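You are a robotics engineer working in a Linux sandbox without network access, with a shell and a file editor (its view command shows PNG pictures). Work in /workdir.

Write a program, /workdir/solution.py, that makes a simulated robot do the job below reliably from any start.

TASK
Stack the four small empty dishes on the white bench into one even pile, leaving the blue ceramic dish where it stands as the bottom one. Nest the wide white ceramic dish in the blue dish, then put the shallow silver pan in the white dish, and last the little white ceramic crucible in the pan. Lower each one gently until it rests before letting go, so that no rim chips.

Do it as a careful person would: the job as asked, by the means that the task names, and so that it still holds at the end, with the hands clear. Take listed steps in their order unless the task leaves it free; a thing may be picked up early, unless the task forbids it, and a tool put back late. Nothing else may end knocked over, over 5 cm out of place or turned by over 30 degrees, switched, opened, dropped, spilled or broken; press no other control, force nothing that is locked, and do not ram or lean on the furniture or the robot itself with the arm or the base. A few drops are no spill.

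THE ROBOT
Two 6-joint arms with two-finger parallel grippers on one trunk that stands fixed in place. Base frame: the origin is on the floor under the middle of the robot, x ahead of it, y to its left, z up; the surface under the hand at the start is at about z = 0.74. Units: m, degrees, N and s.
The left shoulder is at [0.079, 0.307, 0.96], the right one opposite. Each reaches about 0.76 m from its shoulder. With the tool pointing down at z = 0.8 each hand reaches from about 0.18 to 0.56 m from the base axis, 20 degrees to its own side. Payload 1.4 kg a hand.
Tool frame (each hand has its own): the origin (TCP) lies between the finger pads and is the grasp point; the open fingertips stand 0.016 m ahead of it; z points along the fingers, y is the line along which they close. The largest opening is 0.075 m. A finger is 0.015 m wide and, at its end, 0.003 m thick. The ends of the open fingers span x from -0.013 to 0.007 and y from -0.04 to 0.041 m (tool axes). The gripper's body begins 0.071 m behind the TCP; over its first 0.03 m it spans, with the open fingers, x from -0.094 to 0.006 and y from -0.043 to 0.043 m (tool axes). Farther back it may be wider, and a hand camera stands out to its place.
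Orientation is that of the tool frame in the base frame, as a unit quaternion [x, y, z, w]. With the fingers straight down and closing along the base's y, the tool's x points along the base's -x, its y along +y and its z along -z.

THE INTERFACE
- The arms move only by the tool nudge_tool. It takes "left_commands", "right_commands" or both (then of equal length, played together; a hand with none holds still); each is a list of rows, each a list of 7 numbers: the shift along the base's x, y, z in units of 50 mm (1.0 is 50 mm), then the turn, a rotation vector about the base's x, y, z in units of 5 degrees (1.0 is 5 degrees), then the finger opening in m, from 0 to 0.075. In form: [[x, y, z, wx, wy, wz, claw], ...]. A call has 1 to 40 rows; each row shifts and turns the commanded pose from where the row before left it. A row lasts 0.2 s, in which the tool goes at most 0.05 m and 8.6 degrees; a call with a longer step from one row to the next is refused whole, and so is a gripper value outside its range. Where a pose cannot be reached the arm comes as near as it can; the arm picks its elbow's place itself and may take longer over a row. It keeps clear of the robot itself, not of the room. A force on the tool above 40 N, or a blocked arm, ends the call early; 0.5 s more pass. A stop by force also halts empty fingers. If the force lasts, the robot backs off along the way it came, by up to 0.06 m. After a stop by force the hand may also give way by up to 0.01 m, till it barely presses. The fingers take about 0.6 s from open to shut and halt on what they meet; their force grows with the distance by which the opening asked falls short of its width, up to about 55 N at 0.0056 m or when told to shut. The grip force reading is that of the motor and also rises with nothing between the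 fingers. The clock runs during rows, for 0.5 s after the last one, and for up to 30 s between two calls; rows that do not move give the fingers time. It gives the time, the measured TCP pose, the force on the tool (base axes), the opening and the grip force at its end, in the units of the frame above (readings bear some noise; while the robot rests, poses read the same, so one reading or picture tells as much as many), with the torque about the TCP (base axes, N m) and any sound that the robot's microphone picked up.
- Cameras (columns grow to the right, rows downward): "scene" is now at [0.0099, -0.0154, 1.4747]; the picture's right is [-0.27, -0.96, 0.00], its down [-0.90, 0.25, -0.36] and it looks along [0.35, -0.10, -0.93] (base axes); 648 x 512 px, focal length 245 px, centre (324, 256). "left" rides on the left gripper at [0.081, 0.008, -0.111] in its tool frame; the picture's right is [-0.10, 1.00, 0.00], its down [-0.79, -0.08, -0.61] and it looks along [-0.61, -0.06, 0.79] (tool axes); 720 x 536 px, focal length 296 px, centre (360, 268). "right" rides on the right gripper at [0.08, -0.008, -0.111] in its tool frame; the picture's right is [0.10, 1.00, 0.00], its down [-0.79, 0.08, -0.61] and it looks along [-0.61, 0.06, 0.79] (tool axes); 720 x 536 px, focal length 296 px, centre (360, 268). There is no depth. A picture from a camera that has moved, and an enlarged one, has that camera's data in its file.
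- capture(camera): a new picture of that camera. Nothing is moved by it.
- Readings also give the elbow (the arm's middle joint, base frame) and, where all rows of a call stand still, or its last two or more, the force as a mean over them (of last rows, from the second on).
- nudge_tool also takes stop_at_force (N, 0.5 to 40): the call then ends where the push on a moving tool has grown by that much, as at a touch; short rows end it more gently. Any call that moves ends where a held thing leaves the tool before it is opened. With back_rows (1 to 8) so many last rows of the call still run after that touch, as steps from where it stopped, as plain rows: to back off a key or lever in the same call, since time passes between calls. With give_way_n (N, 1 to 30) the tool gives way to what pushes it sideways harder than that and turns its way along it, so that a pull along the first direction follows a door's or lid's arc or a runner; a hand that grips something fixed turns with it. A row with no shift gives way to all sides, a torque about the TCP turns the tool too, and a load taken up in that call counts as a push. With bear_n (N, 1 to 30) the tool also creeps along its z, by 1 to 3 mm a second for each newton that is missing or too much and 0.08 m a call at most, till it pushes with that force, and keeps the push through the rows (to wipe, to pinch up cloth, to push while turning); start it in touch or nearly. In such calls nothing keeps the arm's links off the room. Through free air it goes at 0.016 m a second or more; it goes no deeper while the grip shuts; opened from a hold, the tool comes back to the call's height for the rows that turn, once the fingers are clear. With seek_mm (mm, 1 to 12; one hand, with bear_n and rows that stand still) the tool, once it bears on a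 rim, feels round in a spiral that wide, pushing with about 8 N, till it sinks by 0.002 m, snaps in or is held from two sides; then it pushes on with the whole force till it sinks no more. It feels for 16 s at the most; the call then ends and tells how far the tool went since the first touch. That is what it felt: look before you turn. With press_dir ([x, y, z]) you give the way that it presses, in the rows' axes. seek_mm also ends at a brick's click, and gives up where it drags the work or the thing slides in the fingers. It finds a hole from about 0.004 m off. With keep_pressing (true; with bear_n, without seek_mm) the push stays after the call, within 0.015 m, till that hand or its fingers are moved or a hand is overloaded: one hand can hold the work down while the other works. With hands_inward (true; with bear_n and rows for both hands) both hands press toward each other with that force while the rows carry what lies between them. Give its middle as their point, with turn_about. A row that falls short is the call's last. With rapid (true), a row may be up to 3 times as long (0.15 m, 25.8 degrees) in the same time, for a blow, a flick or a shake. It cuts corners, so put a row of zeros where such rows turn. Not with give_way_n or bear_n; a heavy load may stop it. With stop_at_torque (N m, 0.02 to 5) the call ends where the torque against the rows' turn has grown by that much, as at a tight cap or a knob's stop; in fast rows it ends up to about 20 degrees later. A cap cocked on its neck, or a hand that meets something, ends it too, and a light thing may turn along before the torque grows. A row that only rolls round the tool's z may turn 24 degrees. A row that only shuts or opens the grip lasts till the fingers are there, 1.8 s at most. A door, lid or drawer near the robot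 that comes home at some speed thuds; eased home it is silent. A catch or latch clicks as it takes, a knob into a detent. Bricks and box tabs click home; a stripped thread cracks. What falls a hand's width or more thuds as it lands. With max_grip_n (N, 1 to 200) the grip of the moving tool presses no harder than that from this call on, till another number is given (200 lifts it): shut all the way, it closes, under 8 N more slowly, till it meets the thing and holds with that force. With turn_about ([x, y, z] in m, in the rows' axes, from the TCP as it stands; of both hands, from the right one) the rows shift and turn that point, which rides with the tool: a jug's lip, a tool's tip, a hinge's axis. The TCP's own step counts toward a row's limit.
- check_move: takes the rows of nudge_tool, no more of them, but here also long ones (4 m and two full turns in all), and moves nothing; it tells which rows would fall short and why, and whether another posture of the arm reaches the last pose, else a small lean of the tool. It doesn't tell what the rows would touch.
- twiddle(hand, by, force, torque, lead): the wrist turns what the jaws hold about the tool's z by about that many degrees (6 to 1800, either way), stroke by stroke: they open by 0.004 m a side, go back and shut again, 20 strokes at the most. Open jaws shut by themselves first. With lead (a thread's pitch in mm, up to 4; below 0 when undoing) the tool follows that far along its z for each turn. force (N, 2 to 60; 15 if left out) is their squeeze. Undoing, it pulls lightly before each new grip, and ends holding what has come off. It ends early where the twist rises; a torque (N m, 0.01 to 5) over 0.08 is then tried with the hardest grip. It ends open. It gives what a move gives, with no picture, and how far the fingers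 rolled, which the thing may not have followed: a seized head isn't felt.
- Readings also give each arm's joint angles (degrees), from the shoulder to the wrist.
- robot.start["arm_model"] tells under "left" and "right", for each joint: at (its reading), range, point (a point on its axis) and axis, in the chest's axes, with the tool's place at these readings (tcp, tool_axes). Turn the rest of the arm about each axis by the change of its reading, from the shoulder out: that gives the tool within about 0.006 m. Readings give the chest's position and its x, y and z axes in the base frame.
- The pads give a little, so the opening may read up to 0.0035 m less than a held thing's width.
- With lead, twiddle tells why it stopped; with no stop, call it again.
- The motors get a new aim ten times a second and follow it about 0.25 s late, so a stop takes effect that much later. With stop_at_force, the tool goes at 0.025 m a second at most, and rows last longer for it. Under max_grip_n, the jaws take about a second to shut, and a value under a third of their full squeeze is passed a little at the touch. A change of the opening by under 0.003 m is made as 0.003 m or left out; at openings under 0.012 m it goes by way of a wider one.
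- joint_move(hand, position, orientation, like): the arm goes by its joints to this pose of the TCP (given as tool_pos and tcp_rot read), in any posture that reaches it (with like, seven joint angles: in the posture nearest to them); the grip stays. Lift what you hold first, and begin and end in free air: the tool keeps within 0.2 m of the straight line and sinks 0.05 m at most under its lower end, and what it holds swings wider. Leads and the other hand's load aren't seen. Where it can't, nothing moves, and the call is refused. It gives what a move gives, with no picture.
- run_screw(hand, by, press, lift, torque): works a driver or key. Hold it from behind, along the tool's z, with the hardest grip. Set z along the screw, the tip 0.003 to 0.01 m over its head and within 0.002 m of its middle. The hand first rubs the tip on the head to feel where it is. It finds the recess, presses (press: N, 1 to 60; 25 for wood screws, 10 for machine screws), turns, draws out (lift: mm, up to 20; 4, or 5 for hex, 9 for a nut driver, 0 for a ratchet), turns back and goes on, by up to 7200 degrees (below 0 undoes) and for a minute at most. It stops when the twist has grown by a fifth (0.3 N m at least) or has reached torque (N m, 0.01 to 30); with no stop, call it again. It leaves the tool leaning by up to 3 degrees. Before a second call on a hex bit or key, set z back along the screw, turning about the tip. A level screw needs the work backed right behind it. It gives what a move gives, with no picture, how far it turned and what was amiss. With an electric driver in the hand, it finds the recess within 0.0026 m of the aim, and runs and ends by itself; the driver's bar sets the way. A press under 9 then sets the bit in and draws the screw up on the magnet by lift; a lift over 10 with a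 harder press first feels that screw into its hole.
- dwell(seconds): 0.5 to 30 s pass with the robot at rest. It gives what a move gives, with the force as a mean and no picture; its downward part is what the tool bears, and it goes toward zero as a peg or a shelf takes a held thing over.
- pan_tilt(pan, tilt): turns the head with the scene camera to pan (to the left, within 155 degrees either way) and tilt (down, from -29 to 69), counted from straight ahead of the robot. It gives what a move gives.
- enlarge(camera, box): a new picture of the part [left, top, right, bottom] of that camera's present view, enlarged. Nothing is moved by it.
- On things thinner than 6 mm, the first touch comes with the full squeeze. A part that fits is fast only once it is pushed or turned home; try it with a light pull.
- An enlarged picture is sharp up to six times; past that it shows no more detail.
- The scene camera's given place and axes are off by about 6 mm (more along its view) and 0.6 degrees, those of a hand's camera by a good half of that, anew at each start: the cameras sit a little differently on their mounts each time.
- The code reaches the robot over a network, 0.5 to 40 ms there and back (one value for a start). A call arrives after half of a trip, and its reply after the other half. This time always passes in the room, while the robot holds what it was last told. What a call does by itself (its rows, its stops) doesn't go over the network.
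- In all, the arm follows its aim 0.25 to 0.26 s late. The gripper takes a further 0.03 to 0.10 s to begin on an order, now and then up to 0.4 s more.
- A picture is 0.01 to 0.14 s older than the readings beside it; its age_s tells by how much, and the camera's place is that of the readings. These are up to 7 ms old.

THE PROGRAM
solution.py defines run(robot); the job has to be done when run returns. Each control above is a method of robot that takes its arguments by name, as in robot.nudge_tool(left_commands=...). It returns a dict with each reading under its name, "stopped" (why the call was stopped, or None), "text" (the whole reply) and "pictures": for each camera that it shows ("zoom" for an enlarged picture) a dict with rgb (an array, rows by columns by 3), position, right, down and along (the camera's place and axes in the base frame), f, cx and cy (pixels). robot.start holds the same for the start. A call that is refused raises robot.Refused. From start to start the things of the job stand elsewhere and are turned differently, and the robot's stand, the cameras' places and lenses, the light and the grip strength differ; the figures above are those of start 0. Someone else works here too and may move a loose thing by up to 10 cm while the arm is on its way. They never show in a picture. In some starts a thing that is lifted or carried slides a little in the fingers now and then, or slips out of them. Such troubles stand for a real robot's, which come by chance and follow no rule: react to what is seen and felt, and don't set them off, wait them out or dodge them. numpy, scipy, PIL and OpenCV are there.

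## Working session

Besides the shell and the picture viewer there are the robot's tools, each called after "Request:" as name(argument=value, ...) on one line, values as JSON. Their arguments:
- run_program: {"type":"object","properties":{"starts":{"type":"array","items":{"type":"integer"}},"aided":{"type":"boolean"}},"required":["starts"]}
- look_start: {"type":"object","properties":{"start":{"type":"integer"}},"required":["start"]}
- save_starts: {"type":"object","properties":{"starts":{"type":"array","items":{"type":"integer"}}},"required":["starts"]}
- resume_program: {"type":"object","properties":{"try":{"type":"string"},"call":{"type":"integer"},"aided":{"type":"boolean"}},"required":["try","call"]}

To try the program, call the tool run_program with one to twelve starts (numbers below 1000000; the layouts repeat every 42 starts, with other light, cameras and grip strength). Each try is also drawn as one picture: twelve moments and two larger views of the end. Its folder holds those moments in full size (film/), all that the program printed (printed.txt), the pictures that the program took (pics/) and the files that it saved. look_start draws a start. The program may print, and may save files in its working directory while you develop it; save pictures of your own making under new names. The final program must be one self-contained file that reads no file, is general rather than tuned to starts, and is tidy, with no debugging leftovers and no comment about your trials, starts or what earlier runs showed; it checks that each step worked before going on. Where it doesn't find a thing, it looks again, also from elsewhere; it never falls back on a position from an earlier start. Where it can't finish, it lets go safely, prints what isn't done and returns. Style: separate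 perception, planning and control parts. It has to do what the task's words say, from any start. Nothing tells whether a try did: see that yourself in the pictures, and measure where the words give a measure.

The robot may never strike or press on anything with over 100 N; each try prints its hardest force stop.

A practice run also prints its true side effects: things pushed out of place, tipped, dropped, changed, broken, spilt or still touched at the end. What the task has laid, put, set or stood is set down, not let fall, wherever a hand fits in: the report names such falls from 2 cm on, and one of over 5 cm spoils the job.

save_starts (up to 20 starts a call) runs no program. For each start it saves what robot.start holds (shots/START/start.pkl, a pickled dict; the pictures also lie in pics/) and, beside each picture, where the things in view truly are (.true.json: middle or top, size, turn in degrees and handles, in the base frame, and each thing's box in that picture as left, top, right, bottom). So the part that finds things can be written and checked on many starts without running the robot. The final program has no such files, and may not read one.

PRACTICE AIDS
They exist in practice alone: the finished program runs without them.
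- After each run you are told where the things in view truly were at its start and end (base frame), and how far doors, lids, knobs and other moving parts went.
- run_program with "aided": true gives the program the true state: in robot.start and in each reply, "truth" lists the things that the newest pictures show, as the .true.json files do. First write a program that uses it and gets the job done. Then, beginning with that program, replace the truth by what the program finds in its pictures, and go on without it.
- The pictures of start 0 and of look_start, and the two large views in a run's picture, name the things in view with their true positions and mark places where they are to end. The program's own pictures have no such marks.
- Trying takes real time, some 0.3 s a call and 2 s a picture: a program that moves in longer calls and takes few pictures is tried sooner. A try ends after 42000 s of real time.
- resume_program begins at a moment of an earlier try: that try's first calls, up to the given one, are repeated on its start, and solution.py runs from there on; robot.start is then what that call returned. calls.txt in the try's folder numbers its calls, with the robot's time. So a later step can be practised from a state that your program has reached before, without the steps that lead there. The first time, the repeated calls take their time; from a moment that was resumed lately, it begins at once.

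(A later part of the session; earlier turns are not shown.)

```bash
cd /workdir && cat src/c_survey.py src/d_plan.py
```

```text
def bench_grid(step, height=BENCH):
    """Points over the part of the bench that the arms can reach, as rows (x) by columns (y)."""
    xs, ys = np.meshgrid(np.arange(0.26, 0.78, step), np.arange(-0.8, 0.8, step), indexing='ij')
    return np.stack([xs, ys, np.full_like(xs, height)], -1)


def ring_peaks(view, shape, keep=4, step=0.0015):
    """The places on the whole bench where the picture shows most of a rim of this size."""
    plane = bench_grid(step, BENCH + shape.height)
    plane = plane[:, view.shows(view.project(plane)).any(0)]
    colours, shown = view.colours(plane), view.shows(view.project(plane))
    total = np.zeros(shown.shape, np.float32)
    for edge in shape.edges[:2]:
        slope_x, slope_y = np.gradient(cv2.GaussianBlur(colours @ np.float32(edge.tint), (0, 0), 0.7))
        for x, y, _ in spokes(UP, 40):
            votes = np.float32(squash(-2.5 * (slope_x * x + slope_y * y)) * shown)
            inward = np.float32([[1, 0, -y * edge.radius / step], [0, 1, -x * edge.radius / step]])
            total += edge.weight * cv2.warpAffine(votes, inward, votes.shape[::-1])
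    peaks = np.argwhere(total == ndimage.maximum_filter(total, 9))
    return [Dish(shape, plane[tuple(peak)], UP) for peak in peaks[np.argsort(-total[tuple(peaks.T)])[:keep]]]


def tone(view, points, bench_colour):
    """The median colour at these points, as a share of the bench's."""
    return np.median(view.colours(points.reshape(1, -1, 3))[0], 0) / bench_colour


def wall_is_blue(view, dish, bench_colour, outside):
    """Whether the near wall is blue on its outside, or else the far wall on its inside."""
    shape, radial = dish.shape, spokes(dish.axis, 72)
    facing = radial @ unit((view.eye - dish.centre) * [1, 1, 0])
    radial = radial[facing > 0.7] if outside else radial[facing < -0.7]
    shares = np.array([0.55, 0.65, 0.75] if outside else [0.25, 0.35, 0.45])[:, None, None]
    wall = dish.centre + radial * (shape.radius + (shape.foot - shape.radius) * shares)
    red, _, blue = tone(view, wall - dish.axis * shape.height * shares, bench_colour)
    return blue > 1.1 * red


def has_its_colour(view, dish, bench_colour):
    shape = dish.shape
    rings = np.concatenate([spokes(dish.axis, 24) * share for share in (0.3, 0.6, 0.85)])
    colour = tone(view, dish.centre + shape.radius * rings, bench_colour)
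    if shape in (BLUE, WHITE) and wall_is_blue(view, dish, bench_colour, False) != (shape is BLUE):
        return False
    return shape.shade[0] < colour.mean() < shape.shade[1] and (shape is BLUE or colour.max() < 1.3 * colour.min())


class Survey:
    """What the head camera shows: the even part of the pile, the loose dishes and the open bench."""
    STEP = 0.002

    def __init__(self, wide, close_ups):
        self.wide, self.close_ups = wide, close_ups
        self.grid = bench_grid(self.STEP)
        middle = self.grid[(np.abs(self.grid[..., 0] - 0.48) < 0.06) & (np.abs(self.grid[..., 1]) < 0.4)]
        self.bench_colour = np.median(wide.colours(middle[None])[0], 0)
        self.pile, self.loose, self.room = [], {}, None
        for shape in PILE:
            self._add(shape)

    def dishes(self, but=None):
        return [dish for dish in (*self.pile, *self.loose.values()) if dish.shape is not but]

    def _close_up(self, point):
        return min(self.close_ups, key=lambda view: abs(view.project(point)[0] - view.rgb.shape[1] / 2))

    def _on_bench(self, shape):
        """The best fit of a dish that stands on the bench, or None."""
        found = []
        for view in self.close_ups:
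            for peak in ring_peaks(view, shape):
                dish = refine(view, peak, self.dishes(), lean=0.02)
                if dish.score > SURE and has_its_colour(view, dish, self.bench_colour):
                    found.append(replace(dish, centre=view.at_height(dish.centre, BENCH + shape.height), axis=UP))
        return max(found, key=lambda dish: dish.score, default=None)

    def _in_pile(self, shape):
        """The fit of a dish in the top of the pile, or None."""
        seat = self.pile[-1].seat_for(shape)
        view = self._close_up(seat.centre)
        dish = locate(view, seat, 0.012, self.pile[1:])
        if dish.score < SURE or not has_its_colour(view, dish, self.bench_colour):
            return None
        return replace(dish, centre=view.at_height(dish.centre, seat.centre[2]))

    def _blue_under(self, white):
        """The blue dish, if its wall shows under the white dish; else None."""
        view = self._close_up(white.centre)
        blue = standing(BLUE, view.at_height(white.centre, BENCH + BLUE.height + WHITE.seat))
        return blue if wall_is_blue(view, blue, self.bench_colour, True) else None

    def _add(self, shape):
        if shape is BLUE:
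            blue = self._on_bench(BLUE)
            white = None if blue else self._on_bench(WHITE)
            blue = self._blue_under(white) if white else blue
            if not blue:
                raise Trouble('the blue dish is not in sight')
            self.pile.append(blue)
            return
        dish = self._in_pile(shape) if self.pile[-1].shape is PILE[PILE.index(shape) - 1] else None
        if dish and dish.tilt() < shape.askew:
            self.pile.append(replace(dish, axis=UP))
        elif dish or (dish := self._on_bench(shape)):
            self.loose[shape] = dish

    def _open_bench(self):
        """For each cell of the grid, how far it is from the bench's edges and from fixtures."""
        plain = np.zeros(self.grid.shape[:2], bool)
        for view in self.close_ups:
            logs = np.log(view.colours(self.grid) + 10)
            steep = [np.abs(ndimage.gaussian_filter(logs.mean(-1), blur, order=order))
                     for blur, order in (((0.8, 4), (1, 0)), ((4, 0.8), (0, 1)))]
            like_bench = np.abs(logs - np.log(self.bench_colour + 10)).max(-1) < 0.5
            plain |= view.shows(view.project(self.grid)) & like_bench & (np.maximum(*steep) < 0.022)
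        for dish in self.dishes():
            plain |= dish.hides(self.wide.eye, self.grid.reshape(-1, 3), 0.012).reshape(plain.shape)
        plain |= ndimage.binary_fill_holes(plain)
        room = ndimage.distance_transform_edt(np.pad(plain, 1))[1:-1, 1:-1] * self.STEP
        labels, _ = ndimage.label(room > 0.02)
        return room * (labels > 0) * np.isin(labels, [labels[self._cell(dish.centre)] for dish in self.dishes()])

    def room_at(self, points):
        if self.room is None:
            self.room = self._open_bench()
        return self.room[self._cell(points)]

    def _cell(self, points):
        cells = np.rint((points - self.grid[0, 0])[..., :2] / self.STEP).astype(int)
        return tuple(np.clip(cells, 0, np.array(self.grid.shape[:2]) - 1).T)

    def free_spots(self, radius, but=None):
        """Points of the bench with this much clear bench all round, and how much they have."""
        spots = self.grid[::12, ::12].reshape(-1, 3)
        room = np.min([self.room_at(spots), *(dish.distance(spots) for dish in self.dishes(but))], 0)
        return spots[room > radius], room[room > radius]


# ------------------------------------------------------------------ planning

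HOVER = 0.07    # height over a grip pose from which a dish is first looked at
CLEAR = 0.025   # room under a dish that is being carried
AZIMUTHS = np.radians(np.arange(-60, 61, 12))
CAMERA = np.array([0.086, 0.0, -0.119]) + 0.032 * np.r_[np.eye(3), -np.eye(3)]


class Kinematics:
    """The geometry of an arm, from the robot's own model."""

    def __init__(self, model, chest):
        self.real = [k for k, axis in enumerate(model['axis']) if np.linalg.norm(axis) > 0.5]
        self.rest = np.radians(model['at'])[self.real]
        self.low, self.high = np.radians(model['range'])[self.real].T
        self.pivots = np.array(model['point'])[self.real] + chest
        self.axes = np.array([unit(model['axis'][k]) for k in self.real])
        self.place = np.array(model['tcp']) + chest
        self.turn = Rotation.from_matrix(np.array(model['tool_axes']).T).as_matrix()

    def forward(self, angles):
        """The tool's place and turn, and the Jacobian."""
        turn, shift, pivots, axes = np.eye(3), np.zeros(3), [], []
        for pivot, axis, angle in zip(self.pivots, self.axes, angles - self.rest):
            pivots.append(turn @ pivot + shift)
            axes.append(turn @ axis)
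            turn = turn @ turn_by(axis * angle)
            shift = pivots[-1] - turn @ pivot
        place = turn @ self.place + shift
        return place, turn @ self.turn, np.r_[np.cross(axes, place - np.array(pivots)).T, np.array(axes).T]

    def solve(self, place, turn, angles):
        """The joint angles for a pose, found from the given ones on; None if it is out of reach."""
        weights = np.array([1, 1, 1, 0.2, 0.2, 0.2])
        for _ in range(25):
            now, turned, jacobian = self.forward(angles)
            miss, jacobian = weights * np.r_[place - now, turn_vector(turn @ turned.T)], weights[:, None] * jacobian
            if np.linalg.norm(miss) < 2e-4:
                return angles
            step = jacobian.T @ np.linalg.solve(jacobian @ jacobian.T + 1e-4 * np.eye(6), miss)
            angles = np.clip(angles + step * min(1, 0.6 / np.abs(step).max()), self.low + 0.02, self.high - 0.02)
        return None

    def slack(self, poses):
        """The least angle by which a joint stays off its limit over these poses; -1 if one is out of reach."""
        angles, least = self.rest, np.inf
        for place, turn in poses:
            angles = self.solve(place, turn, angles)
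            if angles is None:
                return -1
            least = min(least, (angles - self.low).min(), (self.high - angles).min())
        return least

    def route(self, angles, poses, step):
        """Joint angles along straight lines through the poses; None if a part is out of reach."""
        path = []
        for place, turn in poses:
            start, turned, _ = self.forward(angles)
            twist = turn_vector(turn @ turned.T)
            count = int(np.ceil(max(np.linalg.norm(place - start) / step, np.linalg.norm(twist) / (4 * step), 1)))
            for share in np.arange(1, count + 1) / count:
                angles = self.solve(start + share * (place - start), turn_by(share * twist) @ turned, angles)
                if angles is None:
                    return None
                path.append(angles)
        return path

    def gate(self, place):
        """A place in free air between the shoulder and this one, by way of which the hand comes and goes."""
        out = unit((place - self.pivots[0]) * [1, 1, 0])
        return self.pivots[0] * [1, 1, 0] + 0.3 * out + (BENCH + 0.19) * UP


def frame(axis, toward):
    side = unit(np.cross(axis, toward))
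    return np.c_[np.cross(side, axis), side, axis]


@dataclass(frozen=True, eq=False)
class Grip:
    """A dish in tool axes, and the direction in tool axes that the hand comes along, seen from above."""
    dish: Dish
    outward: np.ndarray

    def pose(self, dish, azimuth):
        """The tool pose that makes the gripped dish coincide with this one."""
        turn = frame(dish.axis, heading(azimuth)) @ frame(self.dish.axis, self.outward).T
        return dish.centre - turn @ self.dish.centre, turn

    def azimuth(self, turn):
        x, y, _ = turn @ self.outward
        return np.arctan2(y, x)


def grips_for(shape):
    """Wide dishes are pinched by the near wall, with the camera to either side; the crucible is taken whole."""
    grips = []
    if shape.flare:
        sin, cos = np.sin(shape.flare), np.cos(shape.flare)
        for side in (1, -1):
            outward, up = np.array([0, side * cos, sin]), np.array([0, side * sin, -cos])
            wall = np.array([-0.003, 0, TIP[2] - shape.grip_depth])
            grips.append(Grip(Dish(shape, wall + (shape.radius - shape.wall / 2) * outward, up), outward))
    else:
        for lean in np.radians([26, 38]):
            outward, up = np.array([-np.cos(lean), 0, np.sin(lean)]), np.array([-np.sin(lean), 0, -np.cos(lean)])
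            grips.append(Grip(Dish(shape, TIP + shape.grip_depth * up, up), outward))
    return grips


def stance(body, grip, dish, obstacles):
    """The merit and the azimuth of the best way to have this grip on the dish; no merit if there is none."""
    hand = np.r_[gripper_parts(dish.shape.open_to).reshape(-1, 3), CAMERA]
    best = 0.0, None
    for azimuth in AZIMUTHS:
        place, turn = grip.pose(dish, azimuth)
        clear = min([0.03, *(other.distance(place + hand @ turn.T).min() for other in obstacles)])
        if clear < 0.003:
            continue
        slack = body.slack([(place, turn), (place + HOVER * UP + 0.015 * heading(azimuth), turn)])
        merit = min(slack / np.radians(30), 1) * (clear / 0.03) * (1 - 0.3 * azimuth ** 2)
        if slack > np.radians(5) and merit > best[0]:
            best = merit, azimuth
    return best


@dataclass(frozen=True, eq=False)
class Transfer:
    """One hand's part: take the dish from one azimuth and set it down at the goal from another."""
    merit: float
    side: str
    grip: Grip
    dish: Dish
    take_from: float
    goal: Dish
    put_from: float
    base: Dish = None  # the dish of the pile that the goal is measured from; None on the bench


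def transfers(bodies, dish, goal, obstacles):
    """All the ways in which one hand can take the dish to the goal."""
    found = []
    for side, body in bodies.items():
        for grip in grips_for(dish.shape):
            take, take_from = stance(body, grip, dish, [o for o in obstacles if apart(o.centre, dish.centre) > 0.04])
            if take:
                put, put_from = stance(body, grip, goal, [o for o in obstacles if apart(o.centre, goal.centre) > 0.04])
                if put:
                    found.append(Transfer(take * put, side, grip, dish, take_from, goal, put_from))
    return found


def plan_transfer(bodies, survey, shape, mishaps):
    """The next transfer of a dish: into the pile, or else to where the other hand can take it on.

    Ways that have gone wrong count for less; mishaps tells how often, by shape and hand.
    """
    def best_of(ways):
        return max(ways, key=lambda way: way.merit * 0.5 ** mishaps[shape, way.side], default=None)

    dish, obstacles, base = survey.loose[shape], survey.dishes(but=shape), survey.pile[:2][-1]
    goal = survey.pile[-1].seat_for(shape)
    direct = best_of(transfers(bodies, dish, goal, obstacles))
    if direct:
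        return replace(direct, base=base)
    spots, room = survey.free_spots(shape.radius + 0.03, but=shape)
    stretch = np.max([apart(spots, body.pivots[0]) for body in bodies.values()], 0)
    for spot in spots[np.argsort(stretch - np.minimum(room, shape.radius + 0.06))[:6]]:
        halt = standing(shape, spot)
        first = best_of(transfers(bodies, dish, halt, obstacles))
        if first and transfers(bodies, halt, goal, obstacles):
            return first
    raise Trouble(f'no hand can take the {shape.name} to the pile')


def carry_poses(survey, grip, place, turn, end, end_azimuth):
    """Tool poses that carry a dish low over the open bench, and over the other dishes where they are in the way."""
    start, start_azimuth = grip.dish.carried_by(place, turn), grip.azimuth(turn)
    shape, shares = start.shape, np.linspace(0, 1, max(int(apart(start.centre, end.centre) / 0.02), 2) + 1)[1:]
    straight = start.centre + shares[:, None] * (end.centre - start.centre)
    bows = [straight - bow * np.sqrt(np.sin(np.pi * shares).clip(0))[:, None] * [1, 0, 0] for bow in (0, 0.02, 0.04)]
    way = max(bows, key=lambda points: np.minimum(survey.room_at(points), shape.radius + 0.03).sum())
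    way[:-1, 2] = min(start.centre[2], end.centre[2])
    for other in survey.dishes(but=shape):
        gap = np.maximum(apart(way, other.centre) - other.shape.radius - shape.radius - 0.03, 0)
        way[:-1, 2] = np.maximum(way[:, 2], other.centre[2] + CLEAR + shape.height - gap)[:-1]
    return [grip.pose(Dish(shape, point, UP), start_azimuth + share * (end_azimuth - start_azimuth))
            for point, share in zip(way, shares)]
```

```bash
cd /workdir && cat src/e_ctl.py
```

```text
# ------------------------------------------------------------------- control

class Link:
    """The robot's controls and its newest readings."""

    def __init__(self, robot):
        self.robot, self.readings = robot, robot.start

    def call(self, name, **arguments):
        try:
            reply = getattr(self.robot, name)(**arguments)
        except self.robot.Refused as refusal:
            raise Trouble(f'{name} was refused: {refusal}') from None
        if 'left_tool_pos' in reply:
            self.readings = reply
        return reply

    def enlarge(self, camera, box):
        return View(self.call('enlarge', camera=camera, box=box)['pictures']['zoom'])


class Arm:
    """One soft arm with its gripper and camera.

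    A joint only follows once its aim leads by more than its friction, and it sags
    under a load; both are made up for. The read turn of the hand is off by some
    degrees; level is the correction, taken from dishes that are known to stand flat.
    """
    STIFFNESS = np.array([80.0, 80.0, 80.0, 10.0, 10.0, 10.0])
    FRICTION = np.radians([0.35, 0.6, 0.6, 0.5, 0.5, 0.5])
    LEAST_STEP = np.radians([0.07, 0.07, 0.1, 0.15, 0.2, 0.3])
    DOWN = np.diag([-1.0, 1.0, -1.0])

    def __init__(self, link, side):
        start = link.readings
        self.link, self.side = link, side
        self.body = Kinematics(start['arm_model'][side], np.array(start['chest position']))
        self.home = np.array([0.2, 0.45 if side == 'left' else -0.45, 1.0])
        self.level = np.eye(3)
        self.lead = np.array([-self.FRICTION, self.FRICTION])
        self.opening = min(self.read('width'), 0.075)
        self.grip = None
        self.aim = self.sent = self.joints()
        place, turn = self.pose()
        self.lens = View(start['pictures'][side])
        self.lens.eye, self.lens.axes = (self.lens.eye - place) @ turn, self.lens.axes @ turn
        self.calibrated = False

    def read(self, name):
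        return self.link.readings[f'{self.side}_{name}']

    def joints(self):
        """The joint angles, sharpened by the finer reading of the tool's place."""
        angles = np.radians(self.read('joint angles'))[self.body.real]
        place, _, jacobian = self.body.forward(angles)
        rows = jacobian[:3]
        return angles + rows.T @ np.linalg.solve(rows @ rows.T + 0.01 * np.eye(3), self.read('tool_pos') - place)

    def pose(self):
        return np.array(self.read('tool_pos')), self.level @ Rotation.from_quat(self.read('tcp_rot')).as_matrix()

    def holding(self):
        return self.grip.dish.carried_by(*self.pose())

    def _sag(self, angles):
        if self.grip is None:
            return 0.0
        _, turn, jacobian = self.body.forward(angles)
        lift = self.grip.dish.shape.load * UP
        return jacobian.T @ np.r_[lift, np.cross(turn @ self.grip.dish.centre, lift)] / self.STIFFNESS

    def _play(self, path, **options):
        rows, sent = [], [self.sent, *(angles + self._sag(angles) for angles in path)]
        poses = [self.body.forward(angles)[:2] for angles in sent]
        for (start, turned), (place, turn) in zip(poses, poses[1:]):
            twist = np.degrees(turn_vector(turn @ turned.T))
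            count = int(max(np.linalg.norm(place - start) / 0.048, np.linalg.norm(twist) / 8.4)) + 1
            rows += [np.r_[(place - start) / 0.05 / count, twist / 5 / count, self.opening].tolist()] * count
        for first in range(0, len(rows), 40):
            reply = self.link.call('nudge_tool', **{f'{self.side}_commands': rows[first:first + 40]}, **options)
            if reply['stopped']:
                self.aim = self.sent = self.joints()
                raise Trouble(f'the {self.side} arm stopped: {reply["stopped"]}')
        self.aim, self.sent = path[-1], sent[-1]

    def travel(self, poses, step=0.03):
        """Go through the poses along straight lines, to within a centimetre or so."""
        path = self.body.route(self.aim, [(place, self.level.T @ turn) for place, turn in poses], step)
        if path is None:
            raise Trouble(f'a way is out of reach of the {self.side} arm')
        self._play(path)

    def creep(self, place, turn, step=0.01, learn=True):
        """Make a short move from where the arm has got to, leading each joint by its friction."""
        now = self.joints()
        goal = self.body.solve(place, self.level.T @ turn, now)
        if goal is None:
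            raise Trouble(f'a pose is out of reach of the {self.side} arm')
        change = goal - now
        moving, way, each = np.abs(change) > self.LEAST_STEP, (change > 0).astype(int), np.arange(6)
        first = np.where(moving, now + self.lead[way, each], self.aim)
        count = int(max(np.linalg.norm(place - self.pose()[0]) / step, np.abs(change).max() / 0.06)) + 1
        self._play([first + moving * change * share for share in np.linspace(0, 1, count + 1)])
        if learn:
            self.lead[way[moving], each[moving]] = np.clip(self.aim - self.joints(), -0.035, 0.035)[moving]

    def settle(self, place, turn, within=0.0012, step=0.01):
        for _ in range(3):
            self.creep(place, turn, step)
            if np.linalg.norm(self.pose()[0] - place) < within:
                break

    def set_fingers(self, opening, rows=4, **options):
        self.opening = opening
        self._play([self.aim] * rows, **options)

    def relax(self):
        """Neither press nor carry any more."""
        self.grip = None
        self._play([self.joints()] * 2)

    def go_home(self):
        place, turn = self.pose()
        if np.linalg.norm(place - self.home) < 0.03:
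            return
        self.level, gate = np.eye(3), self.body.gate(place)
        way_out = [(gate, turn)] if place[2] < gate[2] else []
        if self.body.route(self.aim, [*way_out, (self.home, self.DOWN)], 0.03):
            self.travel([*way_out, (self.home, self.DOWN)])
            return
        angles = self.body.solve(self.home, self.DOWN, self.body.rest)
        like = np.zeros(len(self.read('joint angles')))
        like[self.body.real] = np.degrees(angles)
        self.link.call('joint_move', hand=self.side, position=self.home.tolist(), like=like.tolist(),
                       orientation=Rotation.from_matrix(self.DOWN).as_quat().tolist())
        self.aim = self.sent = angles

    def view(self, points):
        """An enlarged picture of these points from the hand camera, with the fingers marked as in the way."""
        place, turn = self.pose()
        view = self.link.enlarge(self.side, self.lens.box_around((points - place) @ turn, 12))
        view.eye, view.axes = place + turn @ self.lens.eye, view.axes @ self.level.T
        view.block(place + gripper_parts(self.read('width')) @ turn.T)
        return view

    def level_by(self, dish):
        """Correct the hand's turn so that this dish stands flat, and give the dish as it then is."""
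        place, correction = self.pose()[0], turn_onto(dish.axis, UP)
        self.level = correction @ self.level
        return replace(dish, centre=place + correction @ (dish.centre - place), axis=UP)

    def calibrate(self, spot):
        """Find where the camera sits from the fingertips, seen against a clear spot of the bench."""
        out = unit((spot - self.body.pivots[0]) * [1, 1, 0])
        turn = frame(UP, out) @ turn_by(np.radians([0, -15, 0])) @ self.DOWN
        place = spot - turn @ (TIP + 0.11 * unit(TIP - self.lens.eye))
        self.opening = 0.06
        self.travel([(self.body.gate(place), turn), (place, turn)])
        sightings = []
        for opening in (0.06, 0.02):
            self.set_fingers(opening)
            place, turn = self.pose()
            view = self.view(place + (TIP + [[0, -0.05, 0.015], [0, 0.05, -0.03]]) @ turn.T)
            sightings.append((self.read('width'), find_fingertips(view, place, turn, self.read('width'))))
        sightings = [sighting for sighting in sightings if sighting[1] is not None]
        eye = eye_from_fingertips(sightings) if sightings else None
        if eye is not None and np.linalg.norm(eye - self.lens.eye) < 0.012:
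            self.lens.eye, self.calibrated = eye, True


class Job:
    ROUNDS = 6

    def __init__(self, robot):
        self.link = Link(robot)
        self.arms = {side: Arm(self.link, side) for side in ('left', 'right')}
        self.mishaps = Counter()
        self.survey = None

    def run(self):
        for attempt in range(self.ROUNDS + 1):
            try:
                self.look_around(attempt)
                if len(self.survey.pile) == len(PILE) or attempt == self.ROUNDS:
                    break
                self.advance(PILE[len(self.survey.pile)])
            except Trouble as trouble:
                print(f'Looking again: {trouble}.')
        stacked = len(self.survey.pile) if self.survey else 1
        missing = ', '.join(shape.name for shape in PILE[stacked:])
        print(f'Not done, not in the pile: {missing}.' if missing else 'The four dishes are in one even pile.')

    def look_around(self, attempt):
        """Take the hands out of the way and survey the bench, each time from a slightly different angle."""
        for arm in self.arms.values():
            arm.go_home()
        self.link.call('pan_tilt', pan=(0, 6, -6)[attempt % 3], tilt=55)
        wide = View(self.link.call('capture', camera='scene')['pictures']['scene'])
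        patch = np.array([[x, y, BENCH] for x in (0.3, 0.72) for y in (-0.27, 0.27)])
        close_ups = [self.link.enlarge('scene', wide.box_around(patch + [0, y, 0], 0)) for y in (0.42, 0, -0.42)]
        self.survey = Survey(wide, close_ups)

    def advance(self, shape):
        if shape not in self.survey.loose:
            raise Trouble(f'the {shape.name} is not in sight')
        plan = plan_transfer({side: arm.body for side, arm in self.arms.items()}, self.survey, shape, self.mishaps)
        arm = self.arms[plan.side]
        if not arm.calibrated:
            self.calibrate(arm)
        origin = self.reach_for(arm, plan)
        try:
            self.take(arm, plan, origin)
            if plan.base:
                self.put_in_pile(arm, plan)
            else:
                self.put_on_bench(arm, plan.goal, plan.put_from)
        except Trouble:
            self.mishaps[shape, plan.side] += 1
            self.give_up(arm, plan, origin)
            raise

    def calibrate(self, arm):
        spots, room = self.survey.free_spots(0.05)
        handy = arm.body.pivots[0] + [0.42, 0, 0]
        if len(spots):
            arm.calibrate(spots[np.argmin(apart(spots, handy) - 5 * np.minimum(room, 0.09))])

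    def sight(self, arm, guess, span):
        """Measure a loose dish with the hand camera."""
        view = arm.view(np.r_[guess.bounds(span), [arm.pose()[0]]])
        dish = locate(view, guess, span)
        if dish.score < SURE:
            raise Trouble(f'the {guess.shape.name} is not where it was')
        return arm.level_by(dish) if guess.tilt() < 0.01 else dish

    def sight_held(self, arm, base=None, span=0.0, lean=0.1):
        """Measure how the dish sits in the fingers and, in the same picture, where the pile's base dish is."""
        place, turn = arm.pose()
        view = arm.view(np.concatenate([arm.holding().bounds(0.015), [place], *([base.bounds(span)] if base else [])]))
        held = locate(view, arm.holding(), 0.012, lean=0.2)
        if held.score < SURE:
            raise Trouble(f'the {held.shape.name} is not in the fingers')
        arm.grip = replace(arm.grip, dish=held.seen_from(place, turn))
        if base is None:
            return None
        view.block([held.bounds(0)])
        base = locate(view, base, span, lean=lean)
        if base.score < SURE:
            raise Trouble('the pile is not where it was')
        return arm.level_by(base)

    def reach_for(self, arm, plan):
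        """Bring the open fingers round the dish, looking on the way; gives the dish as the hand sees it."""
        shape = plan.dish.shape
        place, turn = plan.grip.pose(plan.dish, plan.take_from)
        arm.opening = shape.open_to
        arm.travel([(arm.body.gate(place), turn), (place + HOVER * UP, turn)])
        dish = self.sight(arm, plan.dish, 0.03)
        for _ in range(4):
            place, turn = plan.grip.pose(dish, plan.take_from)
            arm.settle(place - (shape.grip_depth + 0.018) * turn[:, 2], turn, 0.003)
            before, dish = dish, self.sight(arm, dish, 0.012)
            if apart(before.centre, dish.centre) < 0.005:
                return dish
        raise Trouble(f'the {shape.name} does not keep still')

    def take(self, arm, plan, dish):
        for _ in range(4):
            arm.settle(*plan.grip.pose(dish, plan.take_from), step=0.006)
            dish = self.sight(arm, dish, 0.006)
            place, turn = arm.pose()
            miss = (plan.grip.pose(dish, plan.take_from)[0] - place) @ turn
            if (np.abs(miss) < [0.004, 0.003, 0.0017]).all():
                break
        else:
            raise Trouble(f'the fingers do not get round the {dish.shape.name}')
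        arm.set_fingers(0.0, 7, max_grip_n=dish.shape.squeeze)
        arm.grip = replace(plan.grip, dish=dish.seen_from(place, turn))
        arm.settle(place + CLEAR * UP, turn, 0.005, 0.005)
        self.sight_held(arm)

    def carry(self, arm, end, azimuth):
        arm.travel(carry_poses(self.survey, arm.grip, *arm.pose(), end, azimuth), 0.021)

    def put_on_bench(self, arm, goal, azimuth):
        self.carry(arm, goal.moved(CLEAR * UP), azimuth)
        arm.settle(*arm.grip.pose(goal.moved(CLEAR * UP), azimuth), 0.003)
        self.lower(arm, goal, azimuth, 0.018)
        self.release(arm)

    def put_in_pile(self, arm, plan):
        shape, base, azimuth = plan.dish.shape, plan.base, plan.put_from
        depth, aside = plan.goal.centre[2] - base.centre[2], shape.aside * heading(azimuth)

        def over_base(height):
            return Dish(shape, base.centre + height * UP + aside, UP)

        off_camera = -arm.grip.pose(plan.goal, azimuth)[1][:, 0] * [0.025, 0.025, 0] * bool(shape.flare)
        self.carry(arm, over_base(shape.height + CLEAR).moved(off_camera), azimuth)
        base = self.sight_held(arm, base, 0.035)
        arm.settle(*arm.grip.pose(over_base(shape.height + 0.02), azimuth), 0.004)
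        for height in (shape.height + 0.008, depth + 0.007):
            for _ in range(4):
                arm.settle(*arm.grip.pose(over_base(height), azimuth), step=0.005)
                base = self.sight_held(arm, base, 0.008, 0.01)
                if apart(arm.holding().centre, base.centre + aside) < 0.002 and arm.holding().tilt() < 0.025:
                    break
        self.lower(arm, over_base(depth), azimuth, 0.003)
        self.sight_held(arm, base, 0.008, 0.01)
        self.release(arm)

    @staticmethod
    def lower(arm, goal, azimuth, doubt):
        """Let the dish down in small steps until the hand no longer follows; the goal's height is known to doubt."""
        step = min(0.003, doubt / 2)
        for height in np.arange(doubt, -doubt - 0.007, -step):
            before = arm.holding().centre[2]
            arm.creep(*arm.grip.pose(goal.moved(height * UP), azimuth), 0.002, learn=False)
            above = arm.holding().centre[2] - goal.centre[2]
            stuck = before - arm.holding().centre[2] < step / 2
            if stuck and above - height > (0.0018 if above < 0.0015 and doubt < 0.005 else 0.004):
                return
        raise Trouble(f'the {goal.shape.name} does not come to rest')

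    def release(self, arm):
        opening = arm.read('width') + arm.grip.dish.shape.let_go_by
        arm.relax()
        for more in (0, 0.004, 0.008):
            arm.set_fingers(min(opening + more, 0.075), 5)
            if arm.read('grip_force') < 2:
                break
        self.back_out(arm)

    @staticmethod
    def back_out(arm):
        place, turn = arm.pose()
        arm.creep(place - 0.035 * turn[:, 2], turn, 0.005, learn=False)
        arm.travel([(place - 0.035 * turn[:, 2] + 0.035 * UP, turn)])

    def give_up(self, arm, plan, origin):
        """Free the hand: what it still holds is set down where it came from."""
        if arm.grip and arm.read('width') > 0.0008:
            place, turn = arm.pose()
            arm.travel([(place + 0.015 * UP, turn)], 0.01)
            self.put_on_bench(arm, origin, plan.take_from)
        else:
            arm.grip = None
            self.back_out(arm)


def run(robot):
    Job(robot).run()
```

```bash
cd /workdir && cat debug.py ed.py brief.sh; ls runs
```

```text
# ---- debug wrapper
import pickle, traceback
np.set_printoptions(precision=1, suppress=True, linewidth=220)
D = dict(n=0, truth={}, log=[], job=None, lines=[], brief=[])
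NAMES = {'rinsing dish': BLUE, 'etching dish': WHITE, 'weighing pan': PAN, 'crucible': CRUCIBLE}
def say(*a, brief=False):
    line = f"{D['n']:3d} " + ' '.join(str(x) for x in a); D['lines'].append(line)
    if brief: D['brief'].append(line)
_print = print
def print(*a): say(*a, brief=True)
def draw(view, dishes):
    img = view.rgb.astype(np.uint8)[:, :, ::-1].copy()
    img[view.blocked] = img[view.blocked] // 4 * 3 + np.uint8([0, 25, 40])
    for d in dishes:
        for e, col in zip(d.shape.edges, [(0, 0, 255), (0, 160, 0), (255, 0, 255), (0, 140, 255)]):
            _, uv, _, seen = outline(view, d, e, [o for o in dishes if o is not d], 60)
            for p in uv[seen & view.shows(uv)]:
                cv2.circle(img, tuple(np.rint(p * 16).astype(int)), 18, col, -1, cv2.LINE_AA, 4)
    return img
def tr(shape):
    t = next((D['truth'].get(n) for n, s in NAMES.items() if s is shape), None)
    return '' if not t else f"T{np.array(t['centre'])*1000} foot {t['foot_top_z'][0]} tilt {t['tilt']}"
def wrap(cls, name):
    def deco(f):
        old = getattr(cls, name); setattr(cls, name, lambda *a, **k: f(old, *a, **k))
    return deco
@wrap(Link, 'call')
def _(old, self, name, **k):
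    D['n'] += 1; r = old(self, name, **k)
    for t in r.get('truth', []): D['truth'][t['name']] = t
    if r.get('stopped'): say('STOP', r['stopped'])
    if 'ound' in r.get('text', ''): say('SOUND', [l for l in r['text'].split('\n') if 'ound' in l], brief=True)
    return r
_locate = locate
def locate(view, guess, span, others=(), lean=0.1):
    d = _locate(view, guess, span, others, lean)
    cv2.imwrite(f"f{D['n']:03d}_{d.shape.name[:3]}.jpg", draw(view, [d, *others]), [cv2.IMWRITE_JPEG_QUALITY, 88])
    D['log'].append(dict(kind='locate', n=D['n'], eye=view.eye, axes=view.axes, name=d.shape.name, guess=(guess.centre, guess.axis), span=span, lean=lean, fit=(d.centre, d.axis, d.score), others=[(o.shape.name, o.centre, o.axis) for o in others], truth={n: D['truth'].get(n) for n in NAMES}, f=view.focal, middle=view.middle, blocked=np.packbits(view.blocked)))
    say('  fit', d.shape.name[:5], f'{d.score:.2f}', d.centre * 1000, 'moved', (d.centre - guess.centre) * 1000, 'tilt', np.degrees(d.axis[:2]), tr(d.shape))
    return d
@wrap(Arm, 'creep')
def _(old, self, place, turn, *a, **k):
    q0 = self.joints(); old(self, place, turn, *a, **k); p, R = self.pose()
    D['log'].append(dict(kind='creep', n=D['n'], side=self.side, q0=q0, q=self.joints(), aim=self.aim, sent=self.sent, held=self.grip and self.grip.dish.shape.name, sag=self._sag(self.aim)))
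    say('    creep z', f'{p[2]*1000:.1f}', 'err', (p - place) * 1000, np.degrees(turn_vector(R @ turn.T)), 'F', self.read('ft_force'), 'w', self.read('width'))
@wrap(Arm, 'calibrate')
def _(old, self, spot):
    e = self.lens.eye; old(self, spot); say('calibrate', self.side, spot * 1000, self.calibrated, (self.lens.eye - e) * 1000, brief=not self.calibrated)
@wrap(Arm, 'set_fingers')
def _(old, self, *a, **k):
    old(self, *a, **k); say('  fingers', a, self.read('width'), self.read('grip_force'))
@wrap(Job, 'sight_held')
def _(old, self, arm, *a, **k):
    r = old(self, arm, *a, **k); g = arm.grip.dish
    say('  held', g.centre * 1000, np.degrees(np.arcsin(g.axis[:2])), 'level', np.degrees(turn_vector(arm.level)), '' if r is None else f'rel {(arm.holding().centre - r.centre) * 1000}'); return r
@wrap(Job, 'look_around')
def _(old, self, *a):
    old(self, *a); s = self.survey
    say('SURVEY pile', len(s.pile))
    for d in s.dishes(): say('   ', d.shape.name[:5], f'{d.score:.2f}', d.centre * 1000, f'{np.degrees(d.tilt()):.1f}', tr(d.shape))
_tone = tone
def tone(view, points, bc):
    c = _tone(view, points, bc); D['log'].append(dict(kind='tone', n=D['n'], at=points.reshape(-1, 3).mean(0), count=points.size // 3, c=c)); return c
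_plan = plan_transfer
def plan_transfer(*a):
    p = _plan(*a); say('PLAN', p.dish.shape.name, p.side, f'{p.merit:.2f}', np.degrees(np.arcsin(p.grip.dish.axis[:2])), np.degrees([p.take_from, p.put_from]), 'RELAY %s' % (p.goal.centre * 1000) if p.base is None else '', brief=p.base is None); return p
_run = run
def run(robot):
    try: _run(robot)
    except Exception: say(traceback.format_exc(), brief=True)
    finally:
        open('log.txt', 'w').write('\n'.join(D['lines']) + '\n'); pickle.dump(D['log'], open('log.pkl', 'wb')); _print('\n'.join(D['brief']))
def sub(p,a,b,n=1):
    s=open(p).read(); assert a in s,(p,a); open(p,'w').write(s.replace(a,b,n))
def between(p,a,b,new):
    s=open(p).read(); i=s.index(a); j=s.index(b,i); open(p,'w').write(s[:i]+new+s[j:])
A,B,C,P,E=['/workdir/src/%s.py'%f for f in('a_head','b_perc','c_survey','d_plan','e_ctl')]
#!/bin/sh
# brief.sh run from to : log without creeps and survey rows
awk -v a=$2 -v b=$3 '$1>=a && $1<=b' runs/$1/log.txt | grep -v -E "$4^\s*[0-9]+     (blue|white|pan|cruci) " | sed -E 's/ +/ /g; s/\[ /[/g; s/ \]/]/g' | cut -c1-170
004_start24
005_start0
006_start21
007_start1
007_start2
007_start21
007_start5
008_start21
009_start21
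010_start21
011_start0
011_start21
012_start0
012_start21
013_start21
```

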